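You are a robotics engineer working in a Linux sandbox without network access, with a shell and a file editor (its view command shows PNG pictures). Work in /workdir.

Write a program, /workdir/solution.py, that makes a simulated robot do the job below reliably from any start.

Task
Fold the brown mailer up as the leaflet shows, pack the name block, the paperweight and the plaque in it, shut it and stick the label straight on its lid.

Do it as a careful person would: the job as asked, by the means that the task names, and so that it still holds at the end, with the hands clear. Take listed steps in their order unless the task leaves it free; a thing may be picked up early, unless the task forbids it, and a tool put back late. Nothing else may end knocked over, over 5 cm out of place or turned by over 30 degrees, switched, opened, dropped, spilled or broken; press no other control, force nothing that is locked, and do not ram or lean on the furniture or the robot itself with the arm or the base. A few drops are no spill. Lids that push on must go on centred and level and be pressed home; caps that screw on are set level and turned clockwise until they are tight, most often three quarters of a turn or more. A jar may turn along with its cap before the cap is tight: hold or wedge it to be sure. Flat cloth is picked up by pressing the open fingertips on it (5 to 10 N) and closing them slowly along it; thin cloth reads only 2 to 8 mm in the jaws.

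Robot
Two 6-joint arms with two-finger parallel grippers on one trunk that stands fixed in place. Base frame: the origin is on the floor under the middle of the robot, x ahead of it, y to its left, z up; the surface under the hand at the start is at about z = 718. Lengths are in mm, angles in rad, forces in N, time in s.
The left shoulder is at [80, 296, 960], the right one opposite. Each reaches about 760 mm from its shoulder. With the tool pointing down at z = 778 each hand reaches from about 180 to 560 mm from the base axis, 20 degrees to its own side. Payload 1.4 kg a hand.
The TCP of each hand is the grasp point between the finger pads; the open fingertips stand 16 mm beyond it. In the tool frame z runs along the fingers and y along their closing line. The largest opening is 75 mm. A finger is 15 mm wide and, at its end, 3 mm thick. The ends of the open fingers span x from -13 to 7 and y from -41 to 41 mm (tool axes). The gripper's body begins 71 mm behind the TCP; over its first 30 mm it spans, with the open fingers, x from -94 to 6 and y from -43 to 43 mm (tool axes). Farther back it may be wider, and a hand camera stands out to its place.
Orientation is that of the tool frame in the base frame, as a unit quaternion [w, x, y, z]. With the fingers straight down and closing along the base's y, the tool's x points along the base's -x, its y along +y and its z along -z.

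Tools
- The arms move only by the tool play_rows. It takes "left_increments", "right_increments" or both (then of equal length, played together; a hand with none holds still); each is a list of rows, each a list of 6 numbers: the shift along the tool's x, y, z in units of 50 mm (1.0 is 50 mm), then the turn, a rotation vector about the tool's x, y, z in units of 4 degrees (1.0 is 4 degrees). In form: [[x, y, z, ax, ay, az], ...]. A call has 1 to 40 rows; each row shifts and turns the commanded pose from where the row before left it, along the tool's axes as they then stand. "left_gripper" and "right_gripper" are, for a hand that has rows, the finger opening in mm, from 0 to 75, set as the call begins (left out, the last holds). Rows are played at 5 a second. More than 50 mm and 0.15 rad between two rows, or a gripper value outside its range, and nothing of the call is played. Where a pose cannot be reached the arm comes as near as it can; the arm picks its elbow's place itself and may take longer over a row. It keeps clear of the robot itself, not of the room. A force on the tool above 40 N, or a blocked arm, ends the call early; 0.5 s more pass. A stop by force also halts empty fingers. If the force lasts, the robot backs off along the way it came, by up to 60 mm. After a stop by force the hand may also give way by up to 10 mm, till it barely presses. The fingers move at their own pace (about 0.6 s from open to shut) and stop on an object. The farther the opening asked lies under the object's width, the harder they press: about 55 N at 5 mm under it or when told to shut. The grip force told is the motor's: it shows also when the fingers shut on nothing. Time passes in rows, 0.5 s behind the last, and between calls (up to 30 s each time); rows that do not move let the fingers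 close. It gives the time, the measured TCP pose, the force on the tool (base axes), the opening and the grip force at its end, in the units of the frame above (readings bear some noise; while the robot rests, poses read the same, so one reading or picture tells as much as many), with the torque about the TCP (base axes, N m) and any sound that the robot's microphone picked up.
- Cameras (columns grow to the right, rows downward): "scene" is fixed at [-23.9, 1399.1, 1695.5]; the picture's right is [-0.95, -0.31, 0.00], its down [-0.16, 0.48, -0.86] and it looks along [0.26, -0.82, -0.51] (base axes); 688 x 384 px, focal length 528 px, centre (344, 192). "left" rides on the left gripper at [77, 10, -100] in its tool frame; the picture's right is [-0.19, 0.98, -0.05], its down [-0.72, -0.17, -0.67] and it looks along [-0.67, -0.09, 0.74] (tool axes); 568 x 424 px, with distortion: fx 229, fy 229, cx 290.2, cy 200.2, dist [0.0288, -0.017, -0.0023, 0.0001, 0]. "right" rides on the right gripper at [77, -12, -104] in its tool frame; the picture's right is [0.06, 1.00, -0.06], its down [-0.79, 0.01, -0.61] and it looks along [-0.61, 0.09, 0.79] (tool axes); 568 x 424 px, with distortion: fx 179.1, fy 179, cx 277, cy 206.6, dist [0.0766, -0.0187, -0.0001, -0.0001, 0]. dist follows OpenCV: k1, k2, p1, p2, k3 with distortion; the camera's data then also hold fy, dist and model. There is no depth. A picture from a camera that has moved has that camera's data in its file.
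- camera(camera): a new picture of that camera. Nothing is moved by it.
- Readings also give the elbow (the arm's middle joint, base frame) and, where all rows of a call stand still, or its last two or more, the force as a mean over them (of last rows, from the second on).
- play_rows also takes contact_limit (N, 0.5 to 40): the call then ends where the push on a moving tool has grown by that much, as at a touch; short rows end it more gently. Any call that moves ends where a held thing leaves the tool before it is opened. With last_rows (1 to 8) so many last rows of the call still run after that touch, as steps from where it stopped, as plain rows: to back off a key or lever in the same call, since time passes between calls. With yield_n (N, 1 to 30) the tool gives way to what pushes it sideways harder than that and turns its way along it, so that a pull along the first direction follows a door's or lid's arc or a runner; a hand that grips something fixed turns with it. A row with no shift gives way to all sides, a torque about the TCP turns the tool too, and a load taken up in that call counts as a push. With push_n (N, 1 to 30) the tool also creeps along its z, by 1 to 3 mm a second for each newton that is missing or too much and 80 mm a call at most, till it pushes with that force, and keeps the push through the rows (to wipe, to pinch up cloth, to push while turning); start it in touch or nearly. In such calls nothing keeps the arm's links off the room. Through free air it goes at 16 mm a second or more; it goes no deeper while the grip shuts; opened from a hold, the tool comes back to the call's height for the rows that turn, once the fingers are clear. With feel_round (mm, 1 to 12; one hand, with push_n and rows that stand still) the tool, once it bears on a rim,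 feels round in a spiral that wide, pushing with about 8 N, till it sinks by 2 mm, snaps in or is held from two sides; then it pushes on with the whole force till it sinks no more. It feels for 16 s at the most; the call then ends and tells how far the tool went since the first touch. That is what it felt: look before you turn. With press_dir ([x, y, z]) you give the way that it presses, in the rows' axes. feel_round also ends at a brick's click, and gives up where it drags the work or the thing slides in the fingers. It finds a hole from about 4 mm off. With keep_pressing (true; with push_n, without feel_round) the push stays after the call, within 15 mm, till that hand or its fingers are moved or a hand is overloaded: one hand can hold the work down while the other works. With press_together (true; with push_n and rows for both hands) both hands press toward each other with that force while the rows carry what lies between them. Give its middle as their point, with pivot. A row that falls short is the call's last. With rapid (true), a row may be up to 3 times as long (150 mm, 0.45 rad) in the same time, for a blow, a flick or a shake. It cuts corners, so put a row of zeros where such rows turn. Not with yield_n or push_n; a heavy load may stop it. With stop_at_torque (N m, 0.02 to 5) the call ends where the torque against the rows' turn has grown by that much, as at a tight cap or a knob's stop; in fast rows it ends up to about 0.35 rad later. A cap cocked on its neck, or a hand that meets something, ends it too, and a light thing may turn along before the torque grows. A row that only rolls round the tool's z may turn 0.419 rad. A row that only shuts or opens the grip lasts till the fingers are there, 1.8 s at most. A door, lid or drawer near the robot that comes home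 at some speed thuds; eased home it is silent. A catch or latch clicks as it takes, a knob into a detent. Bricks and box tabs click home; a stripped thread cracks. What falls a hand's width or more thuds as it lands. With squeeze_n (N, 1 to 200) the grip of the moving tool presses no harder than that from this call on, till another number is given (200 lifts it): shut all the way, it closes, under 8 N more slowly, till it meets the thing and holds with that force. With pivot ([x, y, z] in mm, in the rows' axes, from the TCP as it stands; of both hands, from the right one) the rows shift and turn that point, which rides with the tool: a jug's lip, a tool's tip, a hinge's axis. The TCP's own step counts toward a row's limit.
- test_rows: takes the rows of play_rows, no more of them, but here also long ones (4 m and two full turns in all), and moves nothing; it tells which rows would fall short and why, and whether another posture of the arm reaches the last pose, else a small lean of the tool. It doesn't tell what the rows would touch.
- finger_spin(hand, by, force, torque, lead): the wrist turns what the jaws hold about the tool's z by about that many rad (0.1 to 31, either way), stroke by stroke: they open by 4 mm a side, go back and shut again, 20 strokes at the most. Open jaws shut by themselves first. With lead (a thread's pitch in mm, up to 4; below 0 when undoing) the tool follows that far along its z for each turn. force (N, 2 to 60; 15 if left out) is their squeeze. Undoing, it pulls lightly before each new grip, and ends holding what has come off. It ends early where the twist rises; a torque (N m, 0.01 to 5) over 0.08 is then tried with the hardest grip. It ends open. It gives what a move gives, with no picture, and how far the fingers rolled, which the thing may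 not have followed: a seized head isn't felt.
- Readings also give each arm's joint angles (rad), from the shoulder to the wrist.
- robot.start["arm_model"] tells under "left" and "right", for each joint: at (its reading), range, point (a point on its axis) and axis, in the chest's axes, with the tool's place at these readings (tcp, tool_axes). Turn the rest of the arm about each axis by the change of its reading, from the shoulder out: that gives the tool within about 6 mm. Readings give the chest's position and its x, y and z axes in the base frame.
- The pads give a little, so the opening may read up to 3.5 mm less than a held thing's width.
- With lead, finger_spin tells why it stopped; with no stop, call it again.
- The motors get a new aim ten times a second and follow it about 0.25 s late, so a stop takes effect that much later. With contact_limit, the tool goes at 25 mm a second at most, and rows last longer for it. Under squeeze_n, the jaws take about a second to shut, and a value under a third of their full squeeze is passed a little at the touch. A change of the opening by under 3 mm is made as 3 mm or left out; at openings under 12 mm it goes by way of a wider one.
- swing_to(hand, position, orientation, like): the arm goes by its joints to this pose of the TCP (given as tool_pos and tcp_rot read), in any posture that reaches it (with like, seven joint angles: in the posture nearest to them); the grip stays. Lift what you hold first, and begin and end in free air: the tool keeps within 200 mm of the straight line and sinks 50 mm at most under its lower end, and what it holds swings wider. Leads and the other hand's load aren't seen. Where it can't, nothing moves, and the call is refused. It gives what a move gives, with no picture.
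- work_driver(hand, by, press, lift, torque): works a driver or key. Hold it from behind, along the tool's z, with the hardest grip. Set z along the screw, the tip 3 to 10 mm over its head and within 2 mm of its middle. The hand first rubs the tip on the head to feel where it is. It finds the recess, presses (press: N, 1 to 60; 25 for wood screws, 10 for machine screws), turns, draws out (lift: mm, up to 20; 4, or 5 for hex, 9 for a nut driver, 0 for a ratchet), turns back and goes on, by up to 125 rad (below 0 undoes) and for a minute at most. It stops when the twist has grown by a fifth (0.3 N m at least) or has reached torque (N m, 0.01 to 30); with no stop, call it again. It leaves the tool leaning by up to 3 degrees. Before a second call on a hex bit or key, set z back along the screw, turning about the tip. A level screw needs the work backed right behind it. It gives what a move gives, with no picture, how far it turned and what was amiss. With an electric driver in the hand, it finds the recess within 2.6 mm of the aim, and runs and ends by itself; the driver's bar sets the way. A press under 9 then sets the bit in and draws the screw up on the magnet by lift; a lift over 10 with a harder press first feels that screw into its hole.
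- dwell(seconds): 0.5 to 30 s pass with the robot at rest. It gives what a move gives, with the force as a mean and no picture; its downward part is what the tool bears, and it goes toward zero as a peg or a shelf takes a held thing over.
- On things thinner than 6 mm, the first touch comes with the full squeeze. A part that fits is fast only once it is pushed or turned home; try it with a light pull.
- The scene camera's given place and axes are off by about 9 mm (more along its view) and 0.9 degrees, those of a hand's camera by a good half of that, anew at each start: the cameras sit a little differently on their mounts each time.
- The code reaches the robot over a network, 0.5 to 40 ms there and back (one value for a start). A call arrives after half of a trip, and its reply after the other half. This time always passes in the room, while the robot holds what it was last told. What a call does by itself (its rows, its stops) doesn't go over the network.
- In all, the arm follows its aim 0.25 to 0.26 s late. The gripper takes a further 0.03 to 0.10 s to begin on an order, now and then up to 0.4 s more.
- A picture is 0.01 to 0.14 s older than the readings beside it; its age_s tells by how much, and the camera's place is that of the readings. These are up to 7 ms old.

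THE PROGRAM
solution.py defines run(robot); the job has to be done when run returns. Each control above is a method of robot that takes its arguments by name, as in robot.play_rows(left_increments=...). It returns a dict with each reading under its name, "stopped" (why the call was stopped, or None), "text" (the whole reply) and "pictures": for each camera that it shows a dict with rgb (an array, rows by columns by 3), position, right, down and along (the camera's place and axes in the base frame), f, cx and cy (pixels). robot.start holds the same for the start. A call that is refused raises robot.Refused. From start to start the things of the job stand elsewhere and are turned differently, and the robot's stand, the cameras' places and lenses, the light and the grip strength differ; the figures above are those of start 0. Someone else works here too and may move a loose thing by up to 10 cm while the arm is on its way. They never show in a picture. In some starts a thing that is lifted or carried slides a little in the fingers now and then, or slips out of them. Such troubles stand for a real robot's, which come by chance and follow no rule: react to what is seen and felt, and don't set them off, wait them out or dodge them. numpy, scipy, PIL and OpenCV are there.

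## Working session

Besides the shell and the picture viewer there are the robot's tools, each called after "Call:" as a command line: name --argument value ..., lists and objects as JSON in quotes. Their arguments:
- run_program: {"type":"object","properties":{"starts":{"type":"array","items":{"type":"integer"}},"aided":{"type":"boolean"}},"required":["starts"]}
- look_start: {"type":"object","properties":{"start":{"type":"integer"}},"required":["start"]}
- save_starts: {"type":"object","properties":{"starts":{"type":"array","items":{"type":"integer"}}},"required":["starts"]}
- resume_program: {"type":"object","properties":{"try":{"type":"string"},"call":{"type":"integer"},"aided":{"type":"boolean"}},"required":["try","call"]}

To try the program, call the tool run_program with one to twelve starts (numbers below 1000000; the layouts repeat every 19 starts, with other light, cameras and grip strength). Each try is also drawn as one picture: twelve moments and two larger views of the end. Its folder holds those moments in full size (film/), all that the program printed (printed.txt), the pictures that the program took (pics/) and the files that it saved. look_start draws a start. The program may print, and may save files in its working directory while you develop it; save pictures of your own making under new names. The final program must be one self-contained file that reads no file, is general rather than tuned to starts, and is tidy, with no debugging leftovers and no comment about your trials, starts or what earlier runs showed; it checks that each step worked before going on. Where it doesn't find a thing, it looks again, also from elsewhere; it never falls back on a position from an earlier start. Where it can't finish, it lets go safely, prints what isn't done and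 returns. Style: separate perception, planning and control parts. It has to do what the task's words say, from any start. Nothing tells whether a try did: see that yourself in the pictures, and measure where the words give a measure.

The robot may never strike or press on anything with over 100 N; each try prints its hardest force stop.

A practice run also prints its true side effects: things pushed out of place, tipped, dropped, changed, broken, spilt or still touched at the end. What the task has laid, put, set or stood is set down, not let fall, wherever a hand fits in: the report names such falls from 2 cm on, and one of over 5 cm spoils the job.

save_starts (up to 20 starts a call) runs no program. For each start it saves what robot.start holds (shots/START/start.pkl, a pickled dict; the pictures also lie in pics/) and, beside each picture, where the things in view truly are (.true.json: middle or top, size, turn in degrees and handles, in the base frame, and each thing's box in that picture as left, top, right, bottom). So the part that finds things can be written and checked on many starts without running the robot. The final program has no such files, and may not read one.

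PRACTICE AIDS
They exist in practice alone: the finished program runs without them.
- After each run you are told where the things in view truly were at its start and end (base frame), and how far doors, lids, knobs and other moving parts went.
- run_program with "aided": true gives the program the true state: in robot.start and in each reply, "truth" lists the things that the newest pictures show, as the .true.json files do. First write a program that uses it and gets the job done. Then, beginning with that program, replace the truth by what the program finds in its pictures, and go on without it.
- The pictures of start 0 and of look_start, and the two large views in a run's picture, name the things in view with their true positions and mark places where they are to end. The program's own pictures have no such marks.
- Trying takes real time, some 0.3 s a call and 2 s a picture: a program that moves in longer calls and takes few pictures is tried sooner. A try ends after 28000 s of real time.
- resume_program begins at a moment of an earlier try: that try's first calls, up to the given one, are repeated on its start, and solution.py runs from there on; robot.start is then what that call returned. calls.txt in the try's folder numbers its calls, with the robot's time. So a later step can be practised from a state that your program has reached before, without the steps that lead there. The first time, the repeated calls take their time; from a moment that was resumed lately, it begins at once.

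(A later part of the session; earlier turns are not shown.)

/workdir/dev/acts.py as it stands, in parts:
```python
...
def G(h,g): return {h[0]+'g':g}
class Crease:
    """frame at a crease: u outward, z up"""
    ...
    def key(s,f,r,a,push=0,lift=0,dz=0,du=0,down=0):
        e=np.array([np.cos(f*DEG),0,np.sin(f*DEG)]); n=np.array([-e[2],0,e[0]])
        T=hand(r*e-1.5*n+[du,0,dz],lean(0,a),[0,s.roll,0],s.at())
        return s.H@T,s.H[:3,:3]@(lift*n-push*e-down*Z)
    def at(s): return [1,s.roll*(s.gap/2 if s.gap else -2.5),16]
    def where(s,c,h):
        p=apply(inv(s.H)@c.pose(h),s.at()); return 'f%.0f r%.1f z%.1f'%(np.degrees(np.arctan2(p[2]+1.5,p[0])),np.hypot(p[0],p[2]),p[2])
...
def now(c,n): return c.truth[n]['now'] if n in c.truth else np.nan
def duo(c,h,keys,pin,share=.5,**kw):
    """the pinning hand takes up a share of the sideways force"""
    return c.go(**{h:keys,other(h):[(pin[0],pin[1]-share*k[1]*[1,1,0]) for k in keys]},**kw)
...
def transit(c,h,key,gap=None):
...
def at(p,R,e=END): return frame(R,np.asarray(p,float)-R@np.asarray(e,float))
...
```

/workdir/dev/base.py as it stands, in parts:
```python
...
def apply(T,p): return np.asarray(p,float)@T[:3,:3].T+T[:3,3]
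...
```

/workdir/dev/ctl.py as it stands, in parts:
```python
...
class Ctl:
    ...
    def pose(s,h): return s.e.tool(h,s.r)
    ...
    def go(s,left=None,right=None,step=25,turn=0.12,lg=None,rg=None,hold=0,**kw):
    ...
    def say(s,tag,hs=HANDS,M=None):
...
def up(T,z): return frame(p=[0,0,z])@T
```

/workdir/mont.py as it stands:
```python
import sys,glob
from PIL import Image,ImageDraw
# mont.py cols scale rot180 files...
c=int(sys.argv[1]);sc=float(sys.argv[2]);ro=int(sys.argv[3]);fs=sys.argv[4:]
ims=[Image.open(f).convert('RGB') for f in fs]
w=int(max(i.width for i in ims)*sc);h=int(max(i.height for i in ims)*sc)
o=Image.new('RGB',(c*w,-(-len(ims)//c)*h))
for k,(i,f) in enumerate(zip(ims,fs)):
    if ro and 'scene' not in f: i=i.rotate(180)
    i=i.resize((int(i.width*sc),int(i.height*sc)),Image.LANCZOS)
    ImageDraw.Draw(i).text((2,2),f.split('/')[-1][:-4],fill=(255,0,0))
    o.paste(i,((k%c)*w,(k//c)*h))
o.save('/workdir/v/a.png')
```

```bash
cd /workdir && cat dev/kin.py dev/est.py dev/shape.py
```

```text
from shape import *
SIDE={'left':1,'right':-1}
LIMITS=np.array([[-2.5,2.5],[-1.535,2.059],[.28,3.05],[-1.535,1.535],[-1.535,1.535],[-2.059,2.059]])
UPPER,FORE,CRANK,WRIST=264.,np.hypot(60,245),np.arctan2(60,245),74.
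TCP=np.array([44,0,166.3])
def turn(axis,a):
    a=np.asarray(a,float); R=np.zeros(a.shape+(3,3)); i,j=(axis+1)%3,(axis+2)%3
    R[...,axis,axis]=1; R[...,i,i]=R[...,j,j]=np.cos(a); R[...,j,i]=np.sin(a); R[...,i,j]=-R[...,j,i]
    return R
def frames(R,p):
    T=np.zeros(np.shape(p)[:-1]+(4,4)); T[...,:3,:3]=R; T[...,:3,3]=p; T[...,3,3]=1; return T
def shoulder(h): return np.array([60,300*SIDE[h],960.])
def joints(r,h):
    q=np.array(r[h+'_joint angles'])[J]; q[4]-=np.pi/2; q[[0,4,5]]*=-SIDE[h]; return q
def forward(h,q):
    Rz=turn(2,q[...,0]); P=[shoulder(h)+0*Rz[...,0]]; P.append(P[0]+20*Rz[...,0])
    for L,a in ((UPPER,q[...,1]),(FORE,q[...,1]+q[...,2]-CRANK),(WRIST,q[...,1:4].sum(-1))):
        R4=Rz@turn(1,a); P.append(P[-1]+L*R4[...,2])
    R=R4@turn(0,q[...,4])@turn(2,q[...,5]); P.append(P[-1])
    return frames(R,P[-1]+R@TCP),np.stack(P,-2),np.stack([Rz[...,2]]+[Rz[...,1]]*3+[R4[...,0],R[...,2]],-2)
def inverse(h,T):
    R=T[...,:3,:3]; w=T[...,:3,3]-R@TCP-shoulder(h); az=np.arctan2(w[...,1],w[...,0]); L=turn(2,-az)@R
    th=np.arctan2(L[...,0,2],L[...,2,2])%(2*np.pi)
    r=np.hypot(w[...,0],w[...,1])-20-WRIST*np.sin(th); z=w[...,2]-WRIST*np.cos(th)
    c=(r*r+z*z-UPPER**2-FORE**2)/(2*UPPER*FORE); b=np.arccos(np.clip(c,-1,1))
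    q2=np.arctan2(r,z)-np.arctan2(FORE*np.sin(b),UPPER+FORE*np.cos(b))
    q=np.stack([az,q2,b+CRANK,th-q2-b-CRANK,-np.arcsin(np.clip(L[...,1,2],-1,1)),np.arctan2(L[...,1,0],L[...,1,1])],-1)
    return q,np.minimum(np.minimum(q-LIMITS[:,0],LIMITS[:,1]-q).min(-1),2*(.97-c))
FB=np.array([(1,1.5,10,6),(-6,2,-4,11),(-4,5,-24,11),(-26,5,-26,12),(-8,10,-50,15),(-40,10,-52,17),(-74,10,-58,18)])
HB=np.array([(x,y,-88,31) for x in (-21,-67) for y in (-20,20)]+[(-44,0,-125,40),(-44,0,-166,40),(35,0,-111,20),(80,0,-106,30)],float)
def balls(h,q,gap):
    T,P,A=forward(h,q); f=FB+[0,gap/2,0,0]; b=np.vstack([f,f*[1,-1,1,1],HB])
    c=b[:,:3]@np.swapaxes(T[...,:3,:3],-1,-2)+T[...,None,:3,3]
    arm=[P[...,4,:]-38*A[...,4,:]]+[P[...,3,:]+s*(P[...,2,:]-P[...,3,:]) for s in (0,.25,.5,.75,1)]
    return np.concatenate([c,np.stack(arm,-2)],-2),np.r_[b[:,3],36,52,42,42,45,55]
def block(T,lo,hi):
    lo,hi=np.array(lo,float),np.array(hi,float); return T@frame(p=(lo+hi)/2),(hi-lo)/2
BODY=[block(np.eye(4),[-200,-600,0],[160,600,875])]
def panel_blocks(M,ang,skip=()):
    F=panel_frames(M,ang); return [block(F[n],np.r_[np.min(PAN[n][3],0),-1.5],np.r_[np.max(PAN[n][3],0),1.5]) for n in NAMES if n not in skip]
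def clearance(c,r,blocks):
    out=np.full(c.shape[:-2],1e3)
    for T,half in blocks:
        d=abs((c-T[:3,3])@T[:3,:3])-half
        out=np.minimum(out,(np.linalg.norm(np.maximum(d,0),axis=-1)+np.minimum(d.max(-1),0)-r).min(-1))
    return out
def apart(a,b):
    (c,r),(d,s)=a,b
    D=(c*c).sum(-1)[...,:,None]+(d*d).sum(-1)[...,None,:]-2*c@np.swapaxes(d,-1,-2)
    return (np.sqrt(np.maximum(D,0))-r[:,None]-s).min((-1,-2))
SPAN=np.array([450,450,350,250,200,130.])
def route(h,q0,q1,room,want=22):
    """room(q) -> clearance; returns joint waypoints"""
    rng=np.random.default_rng(0); dist=lambda a,b:np.linalg.norm((a-b)*SPAN,axis=-1); c0,c1=room(np.array([q0,q1]))
    def ok(Q): return room(Q)>=np.minimum(want,np.minimum(c0-2+.1*dist(Q,q0),c1-2+.1*dist(Q,q1)))
    def free(a,b):
        Q=np.linspace(a,b,int(dist(a,b)/10)+2); return ok(Q[::5]).all() and ok(Q).all()
    if free(q0,q1): return [q0,q1]
    trees=[([q0],[0]),([q1],[0])]
    for i in range(1500):
        (N,up_),(O,oup)=trees[i%2],trees[1-i%2]
        q=np.clip(q0+rng.random()*(q1-q0)+rng.normal(size=6)*(60+i/2)/SPAN,LIMITS[:,0]+.08,LIMITS[:,1]-.08)
        k=dist(np.array(N),q).argmin(); q=N[k]+(q-N[k])*min(1,100/dist(q,N[k]))
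        if not free(N[k],q): continue
        N.append(q); up_.append(k); m=dist(np.array(O),q).argmin()
        if not free(q,O[m]): continue
        def back(N,U,k): return [N[k]]+(back(N,U,U[k]) if k else [])
        path=(back(N,up_,len(N)-1)[::-1]+back(O,oup,m))[::1-2*(i%2)]
        for _ in range(40):
            if len(path)<3: break
            a,b=np.sort(rng.choice(len(path)-1,2,replace=False)); p,s=(path[j]+rng.random()*(path[j+1]-path[j]) for j in (a,b))
            if free(p,s): path=path[:a+1]+[p,s]+path[b+1:]
        return path
from model import *
DEG=np.pi/180
HINGES=NAMES[1:]
def chain_of(n):
    return [] if PAN[n][0] is None else [n]+chain_of(PAN[n][0])
UNDER=np.array([[h in chain_of(n) for h in HINGES] for n in NAMES])
# per arm: 6 joint offsets, 4 sag, 3 base shift, 3 base turn, 3 mount shift, 3 mount turn
ARM_MEAN=np.r_[np.zeros(6),.03,.15,.4,.6,np.zeros(12)]
ARM_SD=np.r_[.7,1,1,1.7,1.7,1.7,.05,.1,.2,.3,5,5,5,.8,1,.5,4.5,4.5,5.5,.6,.6,.6]
ARM={'left':slice(0,22),'right':slice(22,44)}
BOX=slice(44,50); ANG=slice(50,66); JIT=slice(66,72); NX=72
JIT_SD=np.r_[.35,.35,.35,.12,.12,.12]
TIP=np.array([5.1,1.7,15.7])
class Est:
    def __init__(s,start):
        s.kin={h:Kin(start,h) for h in HANDS}
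        s.mount={h:inv(read_pose(start,h))@cam_pose(start['pictures'][h]) for h in HANDS}
        s.x=np.zeros(NX); sd=np.full(NX,1e-3)
        for h in HANDS: s.x[ARM[h]]=ARM_MEAN; sd[ARM[h]]=ARM_SD
        s.P=np.diag(sd**2)
    def forget(s,idx,val,sd):
        idx=np.arange(NX)[idx]
        if val is not None: s.x[idx]=val
        s.P[idx,:]=0; s.P[:,idx]=0; s.P[idx,idx]=np.square(sd)
    def loosen(s,xy=5,yaw=3):
        s.P[BOX,BOX]+=np.diag(np.square([xy,xy,0,0,0,yaw]))
    def box(s,x=None):
        b=(s.x if x is None else x)[BOX]; return frame(rot(np.r_[b[3:5],0]*DEG)@rot([0,0,b[5]*DEG]),b[:3])
    def angles(s,x=None): return dict(zip(HINGES,(s.x if x is None else x)[ANG]))
    def twists(s,h,q):
        F,P,A=s.kin[h].chain(q); tcp=F[:3,3]
        pts=np.array([(P[1]+P[2])/2,(P[2]+P[3])/2,P[4],P[5],apply(F,[-44,0,-110])]); w=9.8e-3*np.array([1.3,1,.4,.35,.7])
        g=np.array([np.cross(w[j-1:]@(pts[j-1:]-P[j]),[0,0,-1])@A[j] for j in range(1,5)])
        Jm=np.c_[np.cross(A,tcp-P),A]*DEG; I=np.eye(3)
        return np.vstack([Jm,Jm[1:5]*g[:,None],np.c_[I,0*I],np.c_[np.cross(I,tcp-P[0]),I]*DEG])
    def tool(s,h,r,x=None):
        T=read_pose(r,h); e=(s.x if x is None else x)[ARM[h]][:16]@s.twists(h,np.array(r[h+'_joint angles'])[J])
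        return frame(rot(e[3:])@T[:3,:3],T[:3,3]+e[:3])
    def to_reading(s,h,T,q):
        U=T
        for _ in range(2):
            q,err=s.kin[h].ik(U,q); e=s.x[ARM[h]][:16]@s.twists(h,q)
            U=frame(rot(-e[3:])@T[:3,:3],T[:3,3]-e[:3])
        return U,q,err
    def cam_mount(s,h,x=None):
        m=(s.x if x is None else x)[ARM[h]][16:]; C=s.mount[h]
        return frame(rot(m[3:]*DEG)@C[:3,:3],C[:3,3]+m[:3])
    def camera(s,h,r,x=None):
        x=s.x if x is None else x; T=s.tool(h,r,x); j=x[JIT]
        return frame(rot(j[3:]*DEG)@T[:3,:3],T[:3,3]+j[:3])@s.cam_mount(h,x)
    def see_tips(s,h,r,pic):
        v=View(pic,s.cam_mount(h)); g=r[h+'_finger_gap']; n=0
        for k in (-1,1):
            v.T=s.cam_mount(h); uv=find_tip(v,g,k)
            if uv is None: continue
            p=np.array([TIP[0],k*(g/2+TIP[1]),TIP[2]]); x=s.x.copy()
            for _ in range(3):
                f=lambda x:v.project(p,s.cam_mount(h,x))
                H=np.zeros((2,NX))
                for i in range(ARM[h].start+16,ARM[h].stop): H[:,i]=(f(x+.1*np.eye(NX)[i])-f(x))/.1
                S=H@s.P@H.T+.5**2*np.eye(2); G=s.P@H.T@np.linalg.inv(S); e=uv-f(x)+H@(x-s.x)
                x=s.x+G@e
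            if e@np.linalg.solve(S,e)<20: s.x=x; s.P=s.P-G@H@s.P; n+=1
        return n
    def edge_points(s,x,E,face):
        F=panel_frames(s.box(x),s.angles(x)); Fs=np.array([F[n] for n in NAMES])[E[:,0].astype(int)]
        P=np.einsum('nij,nj->ni',Fs[:,:3],np.c_[E[:,1:3],face*HALF,np.ones(len(E))])
        return F,P,np.einsum('nij,nj->ni',Fs[:,:3,:2],E[:,3:5]),Fs[:,:3,2]
    def jacobian(s,h,r,x,F,P,k,g):
        T=s.tool(h,r,x); tcp=T[:3,3]; c=s.camera(h,r,x)[:3,3]
        H=np.zeros((len(P),NX)); tw=-np.c_[g,np.cross(P-tcp,g)]
        H[:,ARM[h]]=np.c_[tw@s.twists(h,np.array(r[h+'_joint angles'])[J]).T,-g@T[:3,:3],-np.cross(P-c,g)@T[:3,:3]*DEG]
        H[:,JIT]=tw*[1,1,1,DEG,DEG,DEG]
        H[:,BOX]=np.c_[g,np.cross(P-x[BOX][:3],g)*DEG]
        for i,n in enumerate(HINGES):
            _,c,d,_=PAN[n]
            H[:,ANG.start+i]=UNDER[k,i]*(np.cross(P-apply(F[n],[c[0],c[1],0]),g)@(F[n][:3,:3]@[d[1],-d[0],0]))*DEG
        return H
    def see_box(s,h,r,pic,reaches=(20,12,6,3,3),least=25):
        s.forget(JIT,0,JIT_SD); x=s.x.copy(); v=View(pic); hh,wd=v.rgb.shape[:2]; Pi=np.linalg.inv(s.P)
        E0=EDGES[EDGES[:,5]==0]
        for reach in reaches:
            v.T=s.camera(h,r,x); c=v.T[:3,3]
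            F,P,N,Z=s.edge_points(x,E0,np.zeros(len(E0))); face=np.sign(((c-P)*Z).sum(1)); Z=Z*face[:,None]; P=P+HALF*Z
            uv=v.project(P); vis=(uv[:,0]>6)&(uv[:,0]<wd-7)&(uv[:,1]>6)&(uv[:,1]<hh-7)
            for d in (4,7):
                for n in NAMES:
                    I=inv(F[n]); a=apply(I,c); b=apply(I,P+d*N)-a; t=-a[2]/(b[:,2]+1e-9)
                    vis&=~((t>0)&inside(n,a+b*t[:,None])&(E0[:,0]!=NAMES.index(n)))
            if vis.sum()<least: return 0
            E,P,N,Z,uv,face=E0[vis],P[vis],N[vis],Z[vis],uv[vis],face[vis]
            t=v.project(P+np.cross(Z,N))-uv; t/=np.linalg.norm(t,axis=1)[:,None]; nr=np.c_[t[:,1],-t[:,0]]
            nr*=np.sign(((v.project(P+N)-uv)*nr).sum(1))[:,None]
            w=np.maximum(((v.project(P-2*HALF*Z)-uv)*nr).sum(1),0)
            off,q=measure(v,uv,nr,w,reach); ok=q>3
            if ok.sum()<least: return 0
            tgt=(uv+nr*off[:,None])[ok]; E,nr,face=E[ok],nr[ok],face[ok]
            for it in range(6):
                v.T=s.camera(h,r,x); F,P,_,_=s.edge_points(x,E,face); uv=v.project(P)
                e=((uv-tgt)*nr).sum(1); g=np.stack([((v.project(P+.1*a)-uv)*nr).sum(1)/.1 for a in np.eye(3)],1)
                H=s.jacobian(h,r,x,F,P,E[:,0].astype(int),g)
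                wt=1/(1+(e/max(.7,reach*.5*.7**it))**2)**2/.6**2
                A=Pi+H.T@(wt[:,None]*H)
                x=x-np.linalg.solve(A,H.T@(wt*e)+Pi@(x-s.x))
        n=int((abs(e)<1).sum()); s.last=(tgt,e)
        if n<least or n<.6*len(e): return 0
        s.x=x; s.P=np.linalg.inv(A)
        return n
def draw(e,h,r,pic,k=2):
    v=View(pic,e.camera(h,r)); im=cv2.resize(v.rgb,None,fx=k,fy=k,interpolation=cv2.INTER_CUBIC)
    F=panel_frames(e.box(),e.angles())
    for n in NAMES:
        o=np.array(PAN[n][3],float); o=np.concatenate([np.linspace(a,b,max(2,int(np.linalg.norm(b-a)/4))) for a,b in zip(o,np.roll(o,-1,0))])
        for p in v.project(apply(F[n],np.c_[o,0*o[:,0]])): cv2.circle(im,tuple(np.round((p+.5)*k-.5).astype(int).tolist()),1,(0,0,255),-1)
    return im
from est import *
# finger sections: z, least x, thickness
FINGER=np.array([(-71,-94,23),(-50,-92,21),(-40,-62,17),(-25,-40,11),(-10,-25,6),(5,-13,3.5),(16,-4,2.5)])
BLOCKS=np.array([[(-94,-45,-101),(6,45,-71)],[(-74,-30,-185),(-14,30,-101)],[(-94,-22,-130),(-70,22,-101)],[(70,-22,-120),(98,22,-92)],[(-14,-12,-122),(70,12,-100)]],float)
def box_dist(p,lo,hi):
    d=np.maximum(lo-p,p-hi); return np.linalg.norm(np.maximum(d,0),axis=-1)+np.minimum(d.max(-1),0)
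def hand_dist(p,gap):
    z=p[...,2]; x0=np.interp(z,FINGER[:,0],FINGER[:,1]); t=np.interp(z,FINGER[:,0],FINGER[:,2]); y=abs(p[...,1])-gap/2
    d=np.stack([np.maximum(.7*(x0-p[...,0]),p[...,0]-6),np.maximum(-y,y-t),np.maximum(z-16,-71-z)],-1)
    out=np.linalg.norm(np.maximum(d,0),axis=-1)+np.minimum(d.max(-1),0)
    for lo,hi in BLOCKS: out=np.minimum(out,box_dist(p,lo,hi))
    return out
def hand_points(gap):
    P=[(x,k*(gap/2+t),z) for z,x0,t in FINGER for x in np.linspace(x0,6,2+int(-x0/30)) for k in (-1,1)]
    for lo,hi in BLOCKS:
        g=[np.linspace(a,b,2+int((b-a)/35)) for a,b in zip(lo,hi)]
        P+=[p for p in np.stack(np.meshgrid(*g),-1).reshape(-1,3) if ((p==lo)|(p==hi)).sum()>=2]
    return np.array(P,float)
def panel_points(step=4):
    out={}
    for n in NAMES:
        o=np.array(PAN[n][3],float); g=np.stack(np.meshgrid(*[np.arange(a+step/2,b,step) for a,b in zip(o.min(0),o.max(0))]),-1).reshape(-1,2)
        e=np.concatenate([np.linspace(a,b,2+int(np.linalg.norm(b-a)/3)) for a,b in zip(o,np.roll(o,-1,0))]); g=np.vstack([g[inside(n,g)],e]); out[n]=np.c_[g,0*g[:,0]]
    return out
PPTS=panel_points()
def panel_gaps(T,gap,ang,M=np.eye(4),under=8):
    F=panel_frames(M,ang); d={n:hand_dist(apply(inv(T)@F[n],PPTS[n]),gap).min()-1.5 for n in NAMES}
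    d['table']=apply(inv(M)@T,hand_points(gap)[hand_points(gap)[:,2]<0])[:,2].min()+1.5
    return {n:int(round(v)) for n,v in d.items() if v<under}
def hands_gap(A,ga,B,gb):
    return min(hand_dist(apply(inv(A)@B,hand_points(gb)),ga).min(),hand_dist(apply(inv(B)@A,hand_points(ga)),gb).min())
```

```bash
cd /workdir && cat solution.py; echo ------; cat runs/042_start8/solution.py; echo ------; cat runs/046_start8/solution.py; echo ------; cat runs/060_start8/solution.py; echo -----; cat dev/search.py
```

```text
import sys,time; sys.path.insert(0,'/workdir/dev')
from acts import *
def run(robot):
    c=Ctl.load(robot,'060_start8/one'); pin=c.goal['right']
    raise_side(c,'left',sync(c),pin); roll_side(c,'left',sync(c)); c.shot('left'); c.mark('two')
    M=sync(c); transit(c,'left',M@at([-60,-30,110],ori(-120,30,-90)),40); c.shot('left'); c.shot('scene')
------
import sys,time; sys.path.insert(0,'/workdir/dev')
from acts import *
def run(robot):
    c=Ctl.load(robot,'022_start8/cal'); M=c.e.box(); X=[1,0,0]; c.goal={h:(c.pose(h),0*Z) for h in HANDS}
    C=Crease(M,'front',40,1,40); pin=pin_keys(M,[40,30],lean(90,20),X,22)
    transit(c,'right',pin[0],0); transit(c,'left',C.key(0,60,7,dz=30),40)
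    c.go(right=pin)
    for i in range(3):
        if flick(c,'left',C,'front',54,30,14,4,pin[-1])>2.5: break
    R=54;a=18
    c.go(left=[C.key(0,R,a,dz=8,du=7),C.key(0,R,a,dz=1.5,du=5),C.key(0,R,a,du=4,down=2),C.key(0,R,a,9,down=3)]+[C.key(f,R,a+f/4,9-f/10,3.5) for f in range(5,61,5)]); c.say('f60','left')
    c.go(left=[C.key(f,R,33) for f in (50,40,30,20)]+[C.key(20,R+15,33)],right=pin[::-1]); c.say('off','left')
    M=sync(c)
    C=Crease(M,'back',10,-1,40); pin=pin_keys(M,[10,-38],lean(-90,52),X,18)
    transit(c,'right',C.key(0,215,7,dz=30),40); transit(c,'left',pin[0],0)
    R=207;a=20
    c.go(left=pin,right=[C.key(0,R,a,dz=20,du=7),C.key(0,R,a,dz=7,du=6),C.key(0,R,a,dz=1.5,du=5),C.key(0,R,a,du=4,down=3),C.key(0,R,a,5,down=4),C.key(0,R,a,7,down=4)],hold=1)
    K=lambda f:C.key(f,R-5*(f/35)**2,a,7-f/30,min(1.2,f/15))
    c.mark('edge')
    for fs in [(1,2,4,8,12,16,20),(24,),(28,),(32,)]: duo(c,'right',[K(f) for f in fs],pin[-1]); c.say('lift','right')
    duo(c,'right',[K(36)],pin[-1]); c.say('lift','right')
    duo(c,'right',[K(f) for f in (35,30,25,20,15,12)]+[C.key(12,R+12,20)],pin[-1]); c.say('rest','right')
    if now(c,'lid')<1: return
    C=Crease(M,'back',10,-1,0)
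    c.go(right=[C.key(0,222,50,dz=30),C.key(0,218,50,dz=12),C.key(0,213,50,dz=4),C.key(0,203,50,1,dz=4),C.key(2,195,50,3,dz=4),C.key(8,180,55,2)],rg=0); c.say('under','right')
    la=lambda f:np.interp(f,[70,140],[55,10])
    for fr in ([(20,180),(30,180)],[(40,180),(50,180),(60,175),(70,160)],[(80,120),(90,80),(100,62),(110,55)],[(120,52),(130,52),(140,52),(143,52)]):
        c.go(right=[C.key(f,r,la(f),lift=240/r) for f,r in fr],step=20); c.say('f%d'%fr[-1][0],'right')
        if now(c,'back')<8: return
    c.call('dwell',seconds=10)
    c.go(right=[C.key(f,55,la(f)) for f in range(140,59,-20)]+[C.key(30,130,52)]); c.say('off','right')
    c.go(left=pin[::-1]); c.mark('back')
    M=sync(c); C=Crease(M,'front',40,1,0); pin=pin_keys(M,[40,12],lean(0,20),X,18); f0=now(c,'front')
    transit(c,'left',C.key(0,85,50,dz=25),0); transit(c,'right',pin[0],0)
    c.go(right=pin,left=C.key(f0-8,62,50)); c.say('pin')
    la=lambda f:np.interp(f,[70,140],[50,40])
    c.go(left=[C.key(f,45,la(f),lift=5) for f in np.linspace(f0,144,14)]); c.say('f140')
    c.call('dwell',seconds=10)
    c.go(left=[C.key(f,45,la(f)) for f in range(140,59,-20)]+[C.key(40,80,50)]); c.go(right=pin[::-1]); c.say('off'); c.mark('front')
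------
import sys,time; sys.path.insert(0,'/workdir/dev')
from acts import *
def run(robot):
    c=Ctl.load(robot,'042_start8/front'); M=sync(c)
    park(c,'right')
    quiet(carry,c,'left',boxpose(M,400,0,215)); park(c,'left')
    quiet(carry,c,'right',boxpose(M,370,0,270)); c.mark('B'); M=sync(c)
    off=pin2(c,'right',M); c.say('pin')
    ear(c,'left','fearL'); ear(c,'left','bearL'); c.go(right=off); park(c,'right')
    off=pin2(c,'left',M); c.say('pin')
    ear(c,'right','fearR'); ear(c,'right','bearR')
    c.mark('ears')
------
import sys,time; sys.path.insert(0,'/workdir/dev')
from acts import *
def run(robot):
    c=Ctl.load(robot,'046_start8/ears'); M=sync(c)
    unpin(c,'left'); park(c,'left'); pin2(c,'right',M,x=35,le=30); M=sync(c)
    quiet(hold_ears,c,'left',M); pin=both_ears(c,'left',M)
    unpin(c,'right'); M=sync(c)
    raise_side(c,'right',M,pin); roll_side(c,'right',sync(c)); pin=hold_wall(c,'right',sync(c)); let_go(c,'left'); c.say('one'); c.mark('one')
    raise_side(c,'left',sync(c),pin); roll_side(c,'left',sync(c)); c.shot('left'); c.mark('two')
-----
from acts import *
def ori(az,le,ro):
    """wrist leans by le toward az; before leaning the camera side points to azimuth ro"""
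    return rot(le*DEG*dirn(az+90))@axes_zx([0,0,-1],dirn(ro))
def at(p,R,e=END): return frame(R,np.asarray(p,float)-R@np.asarray(e,float))
CAND=[(az,le,ro) for le in range(0,71,10) for az in (range(-180,180,15) if le else [0]) for ro in range(-180,180,15)]
RS=np.array([ori(*k) for k in CAND])
def BP(x,y,yaw,z=722): return frame(rot([0,0,yaw*DEG]),[x,y,z])
POSES=[BP(370,0,-90),BP(370,50,-75),BP(370,-50,-105),BP(400,0,-105),BP(400,0,-75)]
def scores(h,p,ang,skip=(),gap=0,e=END,poses=POSES,RS=RS):
    T=frames(RS,np.asarray(p)-RS@e); m=np.min([inverse(h,M@T)[1] for M in poses],0)
    F=panel_frames(np.eye(4),ang); P=np.vstack([apply(F[n],PPTS[n]) for n in NAMES if n not in skip]); P=P[(P[:,2]>2)&(np.linalg.norm(P-p,axis=1)>16)]
    g=np.full(len(T),-99.); HP=hand_points(gap); HP=HP[HP[:,2]<-5]
    for i in np.where(m>0)[0]:
        g[i]=min(hand_dist(apply(inv(T[i]),P),gap).min()-1.5,apply(T[i],HP)[:,2].min()-5)
    q=inverse(h,poses[0]@T)[0]; b=clearance(*balls(h,q,gap),BODY)
    return m,g,b
```

```bash
cd /workdir && ls runs/062_start8 runs/062_start8/film; cat runs/062_start8/printed.txt | tail -20; cat runs/060_start8/printed.txt | tail -40
```

```text
runs/062_start8:
calls.txt
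film
film.png
printed.txt
solution.py

runs/062_start8/film:
00_321s.png
01_321s.png
02_321s.png
03_321s.png
04_321s.png
05_321s.png
06_332s.png
07_332s.png
08_332s.png
09_332s.png
10_332s.png
11_332s.png
outerL f1 r115.4 z1.2 [12.  2. 15.] | f50 r108.2 z82.5 [ 1.  0. -1.] lift 0.1 rest 0.1
Traceback (most recent call last):
  File "solution.py", line 5, in run
    raise_side(c,'left',sync(c),pin); roll_side(c,'left',sync(c)); c.shot('left'); c.mark('two')
    ~~~~~~~~~~^^^^^^^^^^^^^^^^^^^^^^
  File "/workdir/dev/acts.py", line 104, in raise_side
    assert now(c,'outer'+S)>4
           ^^^^^^^^^^^^^^^^^^
AssertionError
101 held: l[-87.4 1.4 6] d[2.4 3.6 2] F[-1 -4 19] g3 box[-0 0 0] -90 t0 front=87 back=87
outerR f-0 r119.3 z-1.5 [ 6. -1. 10.] | f46 r112.9 z80.3 [ 2.  1. -2.] lift 33.5 rest 9.4
108 under: r[187 -25.4 14.1] d[1.4 -1.6 -0.1] F[2 2 -2] g0 box[-0 1 0] -90 t0 outerR=16
109 up: r[134.2 -26.7 89.3] d[-0.6 -0.3 -0.8] F[1 0 -3] g0 box[-0 1 0] -90 t0 outerR=58 topR=7 innerR=6
111 c: r[77.6 -3.6 40.2] d[-1.1 0.6 1.8] F[2 -2 4] g50 box[-0 0 0] -90 t0 fearR=89 outerR=88 topR=99 innerR=22
112 r55: r[74 -2.9 31.3] d[2 -0.1 1.7] F[1 -1 3] g38 box[1 0 0] -90 t0 innerR=36
113 r64: r[78.7 -2.6 20.9] d[0.3 -0.4 1.1] F[-0 -2 3] g27 box[-0 0 0] -90 t0 innerR=57
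114 r74: r[82.9 -2.9 19] d[0.6 -0.1 -4] F[3 -7 23] g17 box[-0 0 0] -90 t0 outerR=90 topR=78 innerR=90
   > 115 heard: click, click
115 r80: r[86.5 -2.5 16.7] d[-2 -0.5 -3.7] F[-0 -5 22] g9 box[-0 0 0] -90 t0 topR=80 innerR=100
116 open: r[88 -3.4 15.2] d[-2.5 0.4 -0.2] F[0 -1 -1] g30 box[-0 0 0] -90 t0
119 home: r[81.7 -5.4 55.3] d[-1.2 2.4 1.7] F[1 -1 23] g0 box[-0 0 0] -90 t0 topR=94 innerR=86
120 off: r[83.2 -4.8 74.9] d[-2.7 1.8 0.1] F[1 0 -2] g0 box[-0 0 0] -90 t0
127 one: l[-84.7 4.7 71.9] d[-0.3 -0.7 1.1] F[2 -0 -2] g30 r[85.8 0.5 24] d[-1.3 -0.5 1] F[-1 0 8] g9 box[-0 1 0] -90 t0 bearL=89
MARK one 127
outerL f1 r116.9 z1.1 [ 6. -0. 14.] | f50 r107.7 z81.8 [ 0. -1. -2.] lift 0.3 rest 0.3
132 under: l[-187.4 -26.5 14] d[-1 -0.5 -0] F[-1 2 -2] g0 box[5 -1 0] -90 t0
133 up: l[-129.6 -28.5 90.3] d[-4 1.5 -1.8] F[1 3 -2] g0 box[5 -1 0] -90 t0
135 c: l[-82.7 -6.9 37.7] d[6.2 3.9 4.3] F[-0 -1 2] g50 box[-0 0 0] -90 t0
136 r55: l[-82.7 -7.2 29.4] d[6.7 4.2 3.6] F[-0 0 2] g38 box[-0 0 0] -90 t0
137 r64: l[-86.3 -8.1 17.5] d[7.3 5.1 4.5] F[1 1 0] g27 box[-0 0 0] -90 t0
138 r74: l[-88.6 -6.4 12.2] d[5.1 3.4 2.8] F[0 -1 2] g16 box[-0 0 0] -90 t0
139 r80: l[-88.8 -6.3 10.2] d[4.3 3.3 2.8] F[0 0 1] g6 box[-0 0 0] -90 t0
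140 open: l[-86.2 -4.1 12.4] d[0.7 1.1 2.6] F[2 2 -1] g30 box[-0 0 0] -90 t0
143 home: l[-89.7 -11.9 45.5] d[9.2 8.9 11.5] F[-1 1 6] g0 box[-0 0 0] -90 t0 front=89 fearL=86
144 off: l[-81 -3.8 73.6] d[0.5 0.8 1.4] F[0 0 -2] g0 box[-0 0 0] -90 t0
MARK two 145
```

```bash
cd /workdir && grep -h "pin:" runs/04[2-9]*/printed.txt runs/05*/printed.txt | head; cat runs/061_start8/printed.txt | head -3; python mont.py 2 1 0 runs/062_start8/film/00_321s.png runs/062_start8/film/11_332s.png
```

```text
43 pin: l[41.8 -114.6 3.4] d[-1.8 -2 2.8] F[-1 -1 -2] g0 r[42.9 13.9 -1.6] d[-2.9 -1.9 2.9] F[-0 0 25] g0 box[-0 -0 0] 168 t0 front=17 back=79 lid=15
45 pin: l[37.1 -117 6.6] d[2.9 0.4 -0.3] F[-3 -2 -1] g0 r[40.8 18.1 0.5] d[-0.8 -0.1 0.8] F[2 2 20] g0 box[-0 -0 0] 169 t0 back=77 front=17 bearR=-1 lid=-15
66 pin: l[-24.4 -0.3 3.6] d[-0.6 0.3 -2.3] F[-5 -3 26] g50 r[297.3 -75 159.6] d[1.7 1 -1.6] F[-0 -2 -0] g30 box[1 1 0] -90 t0 back=74 front=84 bearL=-1 lid=-15 bearR=-1
63 pin: l[-301 -74.3 158.6] d[3 2.3 -0.6] F[0 2 0] g30 r[24.6 -1.6 2.8] d[0.4 1.6 -1.5] F[1 1 17] g50 box[-0 1 0] -90 t0 front=83 back=68 lid=15
77 pin: l[-27.8 -1.7 3.2] d[2.8 0.7 -1.9] F[-5 -2 29] g50 r[303 -75.5 157.4] d[-1 2.5 0.7] F[-1 -0 -1] g50 box[-0 0 0] -90 t0 fearL=89 bearL=89 front=80 back=68 lid=13
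outerL f1 r119.0 z1.1 [ 8.  2. 14.] | f50 r108.3 z82.3 [ 1.  0. -1.] lift 0.1 rest 0.1
132 under: l[-193.4 -26 9.8] d[5 -1 4.2] F[-7 1 -3] g0 box[9 0 0] -90 t0 lid=-2
133 up: l[-129.6 -28.8 89.8] d[-4 1.8 -1.3] F[0 3 -2] g0 box[9 0 0] -90 t0 innerL=3
```

View /workdir/v/a.png

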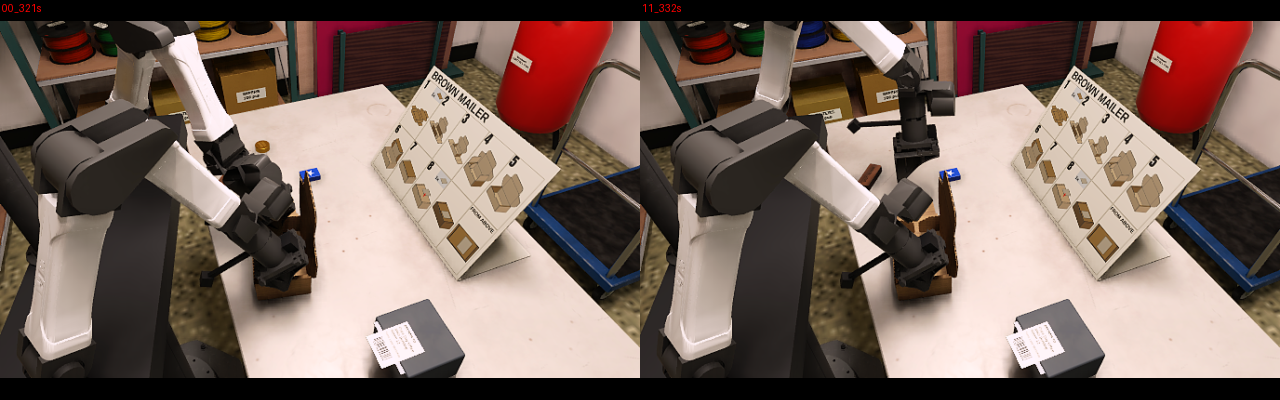

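```bash
cd /workdir && cat >> dev/acts.py <<'EOF'
def flick(c,h,C,name,R,f1,pre,load,pin,a=7,late=None,share=.7):
    """friction lift of a flat edge"""
    c.go(**{h:[C.key(0,R,a,dz=20,du=9),C.key(0,R,a,dz=7,du=8),C.key(0,R,a,dz=1.5,du=7),C.key(0,R,a,du=7,down=7)]},**G(h,C.gap),hold=1); w=C.where(c,h)
    dz=apply(inv(C.H)@c.pose(h),C.at())[2]+2; C.H=up(C.H,dz)
    duo(c,h,[C.key(0,R,a,du=7,down=2),C.key(0,R,a,down=2),C.key(0,R,a,pre*.5,down=2+pre*.15),C.key(0,R,a,pre,down=2+pre*.3)],pin,share,hold=1); w0=C.where(c,h)
    F0=C.H[:3,:3].T@c.r[h+'_ft_force']
    duo(c,h,[C.key(0,R,a,pre,down=2)]+[C.key(f,R,a,np.interp(f,[3,12],[pre,late or pre]),load*min(1,f/15)) for f in np.r_[np.array([0,1,2,3.5])/R/DEG,np.linspace(0,f1,9)[1:]]],pin,share); w1=C.where(c,h); f=now(c,name)
    F1=C.H[:3,:3].T@c.r[h+'_ft_force']
    duo(c,h,[C.key(f1,R+4,a),C.key(0,R+8,a,dz=R*np.sin(f1*DEG))],pin)
    print(name,w,'|',w0,F0.round(0),'|',w1,F1.round(0),'lift',f,'rest',now(c,name)); return dz
def raise_side(c,h,M,pin):
    k=-SIDE[h]; S='R' if k>0 else 'L'
    C=Crease(M,'outer'+S,-27,-k,40); transit(c,h,C.key(0,116.5,12,dz=25,du=7),40)
    dz=flick(c,h,C,'outer'+S,116.5,45,7,1.5,pin,12,5)
    assert now(c,'outer'+S)>4
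    C=Crease(up(M,dz),'outer'+S,-27,-k,0)
    c.go(**{h:[C.key(0,132,40,dz=60),C.key(0,132,50,dz=15),C.key(0,127,50,dz=6),C.key(0,110,50,1,dz=6),C.key(10,100,50,1)]},**G(h,0)); c.say('under',h)
    c.go(**{h:[C.key(f,100,np.interp(f,[40,80],[50,30]),lift=1.5) for f in (20,35,50,65)]}); c.say('up',h)
EOF
```

```text
(no output)
```

Call:
resume_program --try "060_start8" --call 127 --aided true

```text
start 8: the program ran to its end; ended at 354 s after 22 calls; force stops 0; side effects: prize box right side is still touched; prize box right inner is still touched; picture: runs/063_start8/film.png
truly, at the start (base frame, mm): brown mailer middle [458.0, 58.0, 726.0], turned 168.0 degrees; name block middle [267.0, 302.0, 733.0], turned 65.0 degrees; brown mailer inside top [457.0, 54.0, 727.0], turned 168.0 degrees; paperweight middle [361.0, 422.0, 732.0], turned -68.0 degrees; plaque middle [478.0, 274.0, 732.0], turned -171.0 degrees; label middle [549.0, -261.0, 800.0], turned -78.0 degrees; brown mailer right lid wing middle [330.0, -80.0, 726.0], turned to 0.0 degrees (shut 90.0, open 0.0); brown mailer right back ear middle [335.0, 2.0, 726.0], turned to 0.0 degrees (shut 90.0, open 0.0); brown mailer lid middle [425.0, -99.0, 726.0], turned to -0.0 degrees (shut 90.0, open 0.0); brown mailer back wall middle [441.0, -21.0, 726.0], turned to -0.0 degrees (shut 90.0, open 0.0); brown mailer right front ear middle [368.0, 158.0, 726.0], turned to -0.0 degrees (shut 90.0, open 0.0); brown mailer tuck flap middle [410.0, -173.0, 726.0], turned to -0.0 degrees (shut 90.0, open 0.0); brown mailer right outer wall middle [344.0, 82.0, 726.0], turned to -0.0 degrees (shut 90.0, open 0.0); brown mailer right wall top middle [314.0, 88.0, 726.0], turned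 to 0.0 degrees (shut 90.0, open 0.0); brown mailer right inner wall middle [284.0, 94.0, 726.0], turned to 0.0 degrees (shut 90.0, open 0.0); brown mailer left lid wing middle [520.0, -119.0, 726.0], turned to 0.0 degrees (shut 90.0, open 0.0)
truly, at the end (base frame, mm): brown mailer middle [374.0, -2.0, 726.0], turned -90.0 degrees; name block middle [267.0, 302.0, 733.0], turned 65.0 degrees; brown mailer inside top [378.0, -2.0, 727.0], turned -90.0 degrees; paperweight middle [361.0, 422.0, 732.0], turned -68.0 degrees; plaque middle [478.0, 274.0, 732.0], turned -171.0 degrees; label middle [549.0, -261.0, 800.0], turned -78.0 degrees; brown mailer right outer wall middle [375.0, -90.0, 754.0], turned to 90.0 degrees (shut 90.0, open 0.0); brown mailer right inner wall middle [375.0, -83.0, 753.0], turned to 86.9 degrees (shut 90.0, open 0.0); brown mailer right wall top middle [375.0, -86.0, 781.0], turned to 93.6 degrees (shut 90.0, open 0.0); brown mailer right front ear middle [344.0, -87.0, 752.0], turned to 89.5 degrees (shut 90.0, open 0.0); brown mailer left wall top middle [374.0, 84.0, 781.0], turned to 93.7 degrees (shut 90.0, open 0.0); brown mailer right lid wing middle [432.0, -98.0, 833.0], turned to 0.0 degrees (shut 90.0, open 0.0); brown mailer left lid wing middle [431.0, 96.0, 833.0], turned to -0.0 degrees (shut 90.0, open 0.0); brown mailer front wall middle [321.0, -2.0, 753.0], turned to 89.1 degrees (shut 90.0, open 0.0); brown mailer left front ear middle [343.0, 83.0, 752.0], turned to 89.5 degrees (shut 90.0, open 0.0); brown mailer back wall middle [428.0, -1.0, 753.0], turned to 89.0 degrees (shut 90.0, open 0.0)
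truly, parts that move: brown mailer right lid wing turns from 90 (shut) to 0 (open) degrees: 0 at the start, 0 to 0 on the way, 0 at the end; brown mailer right back ear turns from 90 (shut) to 0 (open) degrees: 0 at the start, 0 to 0 on the way, 0 at the end; brown mailer lid turns from 90 (shut) to 0 (open) degrees: -0 at the start, -2.5 to -0 on the way, -2.5 at the end; brown mailer back wall turns from 90 (shut) to 0 (open) degrees: -0 at the start, -0 to 89 on the way, 89 at the end; brown mailer right front ear turns from 90 (shut) to 0 (open) degrees: -0 at the start, -0 to 89.8 on the way, 89.5 at the end; brown mailer tuck flap turns from 90 (shut) to 0 (open) degrees: -0 at the start, -0 to -0 on the way, -0 at the end; brown mailer right outer wall turns from 90 (shut) to 0 (open) degrees: -0 at the start, -0 to 90.4 on the way, 90 at the end; brown mailer right wall top turns from 90 (shut) to 0 (open) degrees: 0 at the start, 0 to 93.6 on the way, 93.6 at the end
outerL f1 r122.2 z0.4 | f0 r116.4 z-0.7 [8. 2. 9.] | f45 r112.5 z79.0 [ 2. -0. -2.] lift 33.0 rest 8.5
133 under: l[-185.5 -26.5 17.4] d[-2.9 -0.5 -1] F[-3 2 -3] g0 box[-0 -1 0] -89 t0 outerL=15
134 up: l[-132.8 -27.3 92.8] d[-0.8 0.3 -1.9] F[-1 0 -2] g0 box[-0 -1 1] -89 t1 outerL=57 topL=7 innerL=6
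136 c: l[-77.4 -2.5 40.5] d[0.9 -0.5 1.5] F[0 -0 5] g50 box[-0 0 0] -89 t0 outerL=90 topL=100 innerL=21
137 r55: l[-74.7 -3.1 31.4] d[-1.3 0.1 1.6] F[1 1 4] g38 box[-0 0 0] -89 t0 innerL=36
138 r64: l[-78.8 -3.5 20.9] d[-0.2 0.5 1.1] F[1 -1 3] g27 box[1 -0 0] -89 t0 innerL=56
139 r74: l[-83.7 -3.7 18.2] d[0.2 0.7 -3.2] F[-3 -6 21] g17 box[1 -0 0] -89 t0 topL=76 innerL=93
140 r80: l[-85.5 -2.8 16.7] d[1 -0.2 -3.7] F[-2 -6 24] g9 box[3 1 0] -90 t0 innerL=105
141 open: l[-86.8 -4.3 13] d[1.3 1.3 2] F[2 0 -1] g30 box[3 1 0] -90 t0 topL=78 innerL=102
   > 144 heard: click, click
144 home: l[-82.2 -6.5 54.4] d[1.7 3.5 2.6] F[1 1 21] g0 box[3 -0 0] -90 t0 topL=95 innerL=85
145 off: l[-81.8 -2.9 73.9] d[1.3 -0.1 1.1] F[-1 -2 -1] g0 box[3 -0 0] -90 t0
MARK two 146
```

```bash
cd /workdir && ls runs/063_start8/pics; python mont.py 2 1 0 runs/063_start8/pics/*.png
```

```text
187_left.json
187_left.png
189_left.json
189_left.png
190_scene.json
190_scene.png
```

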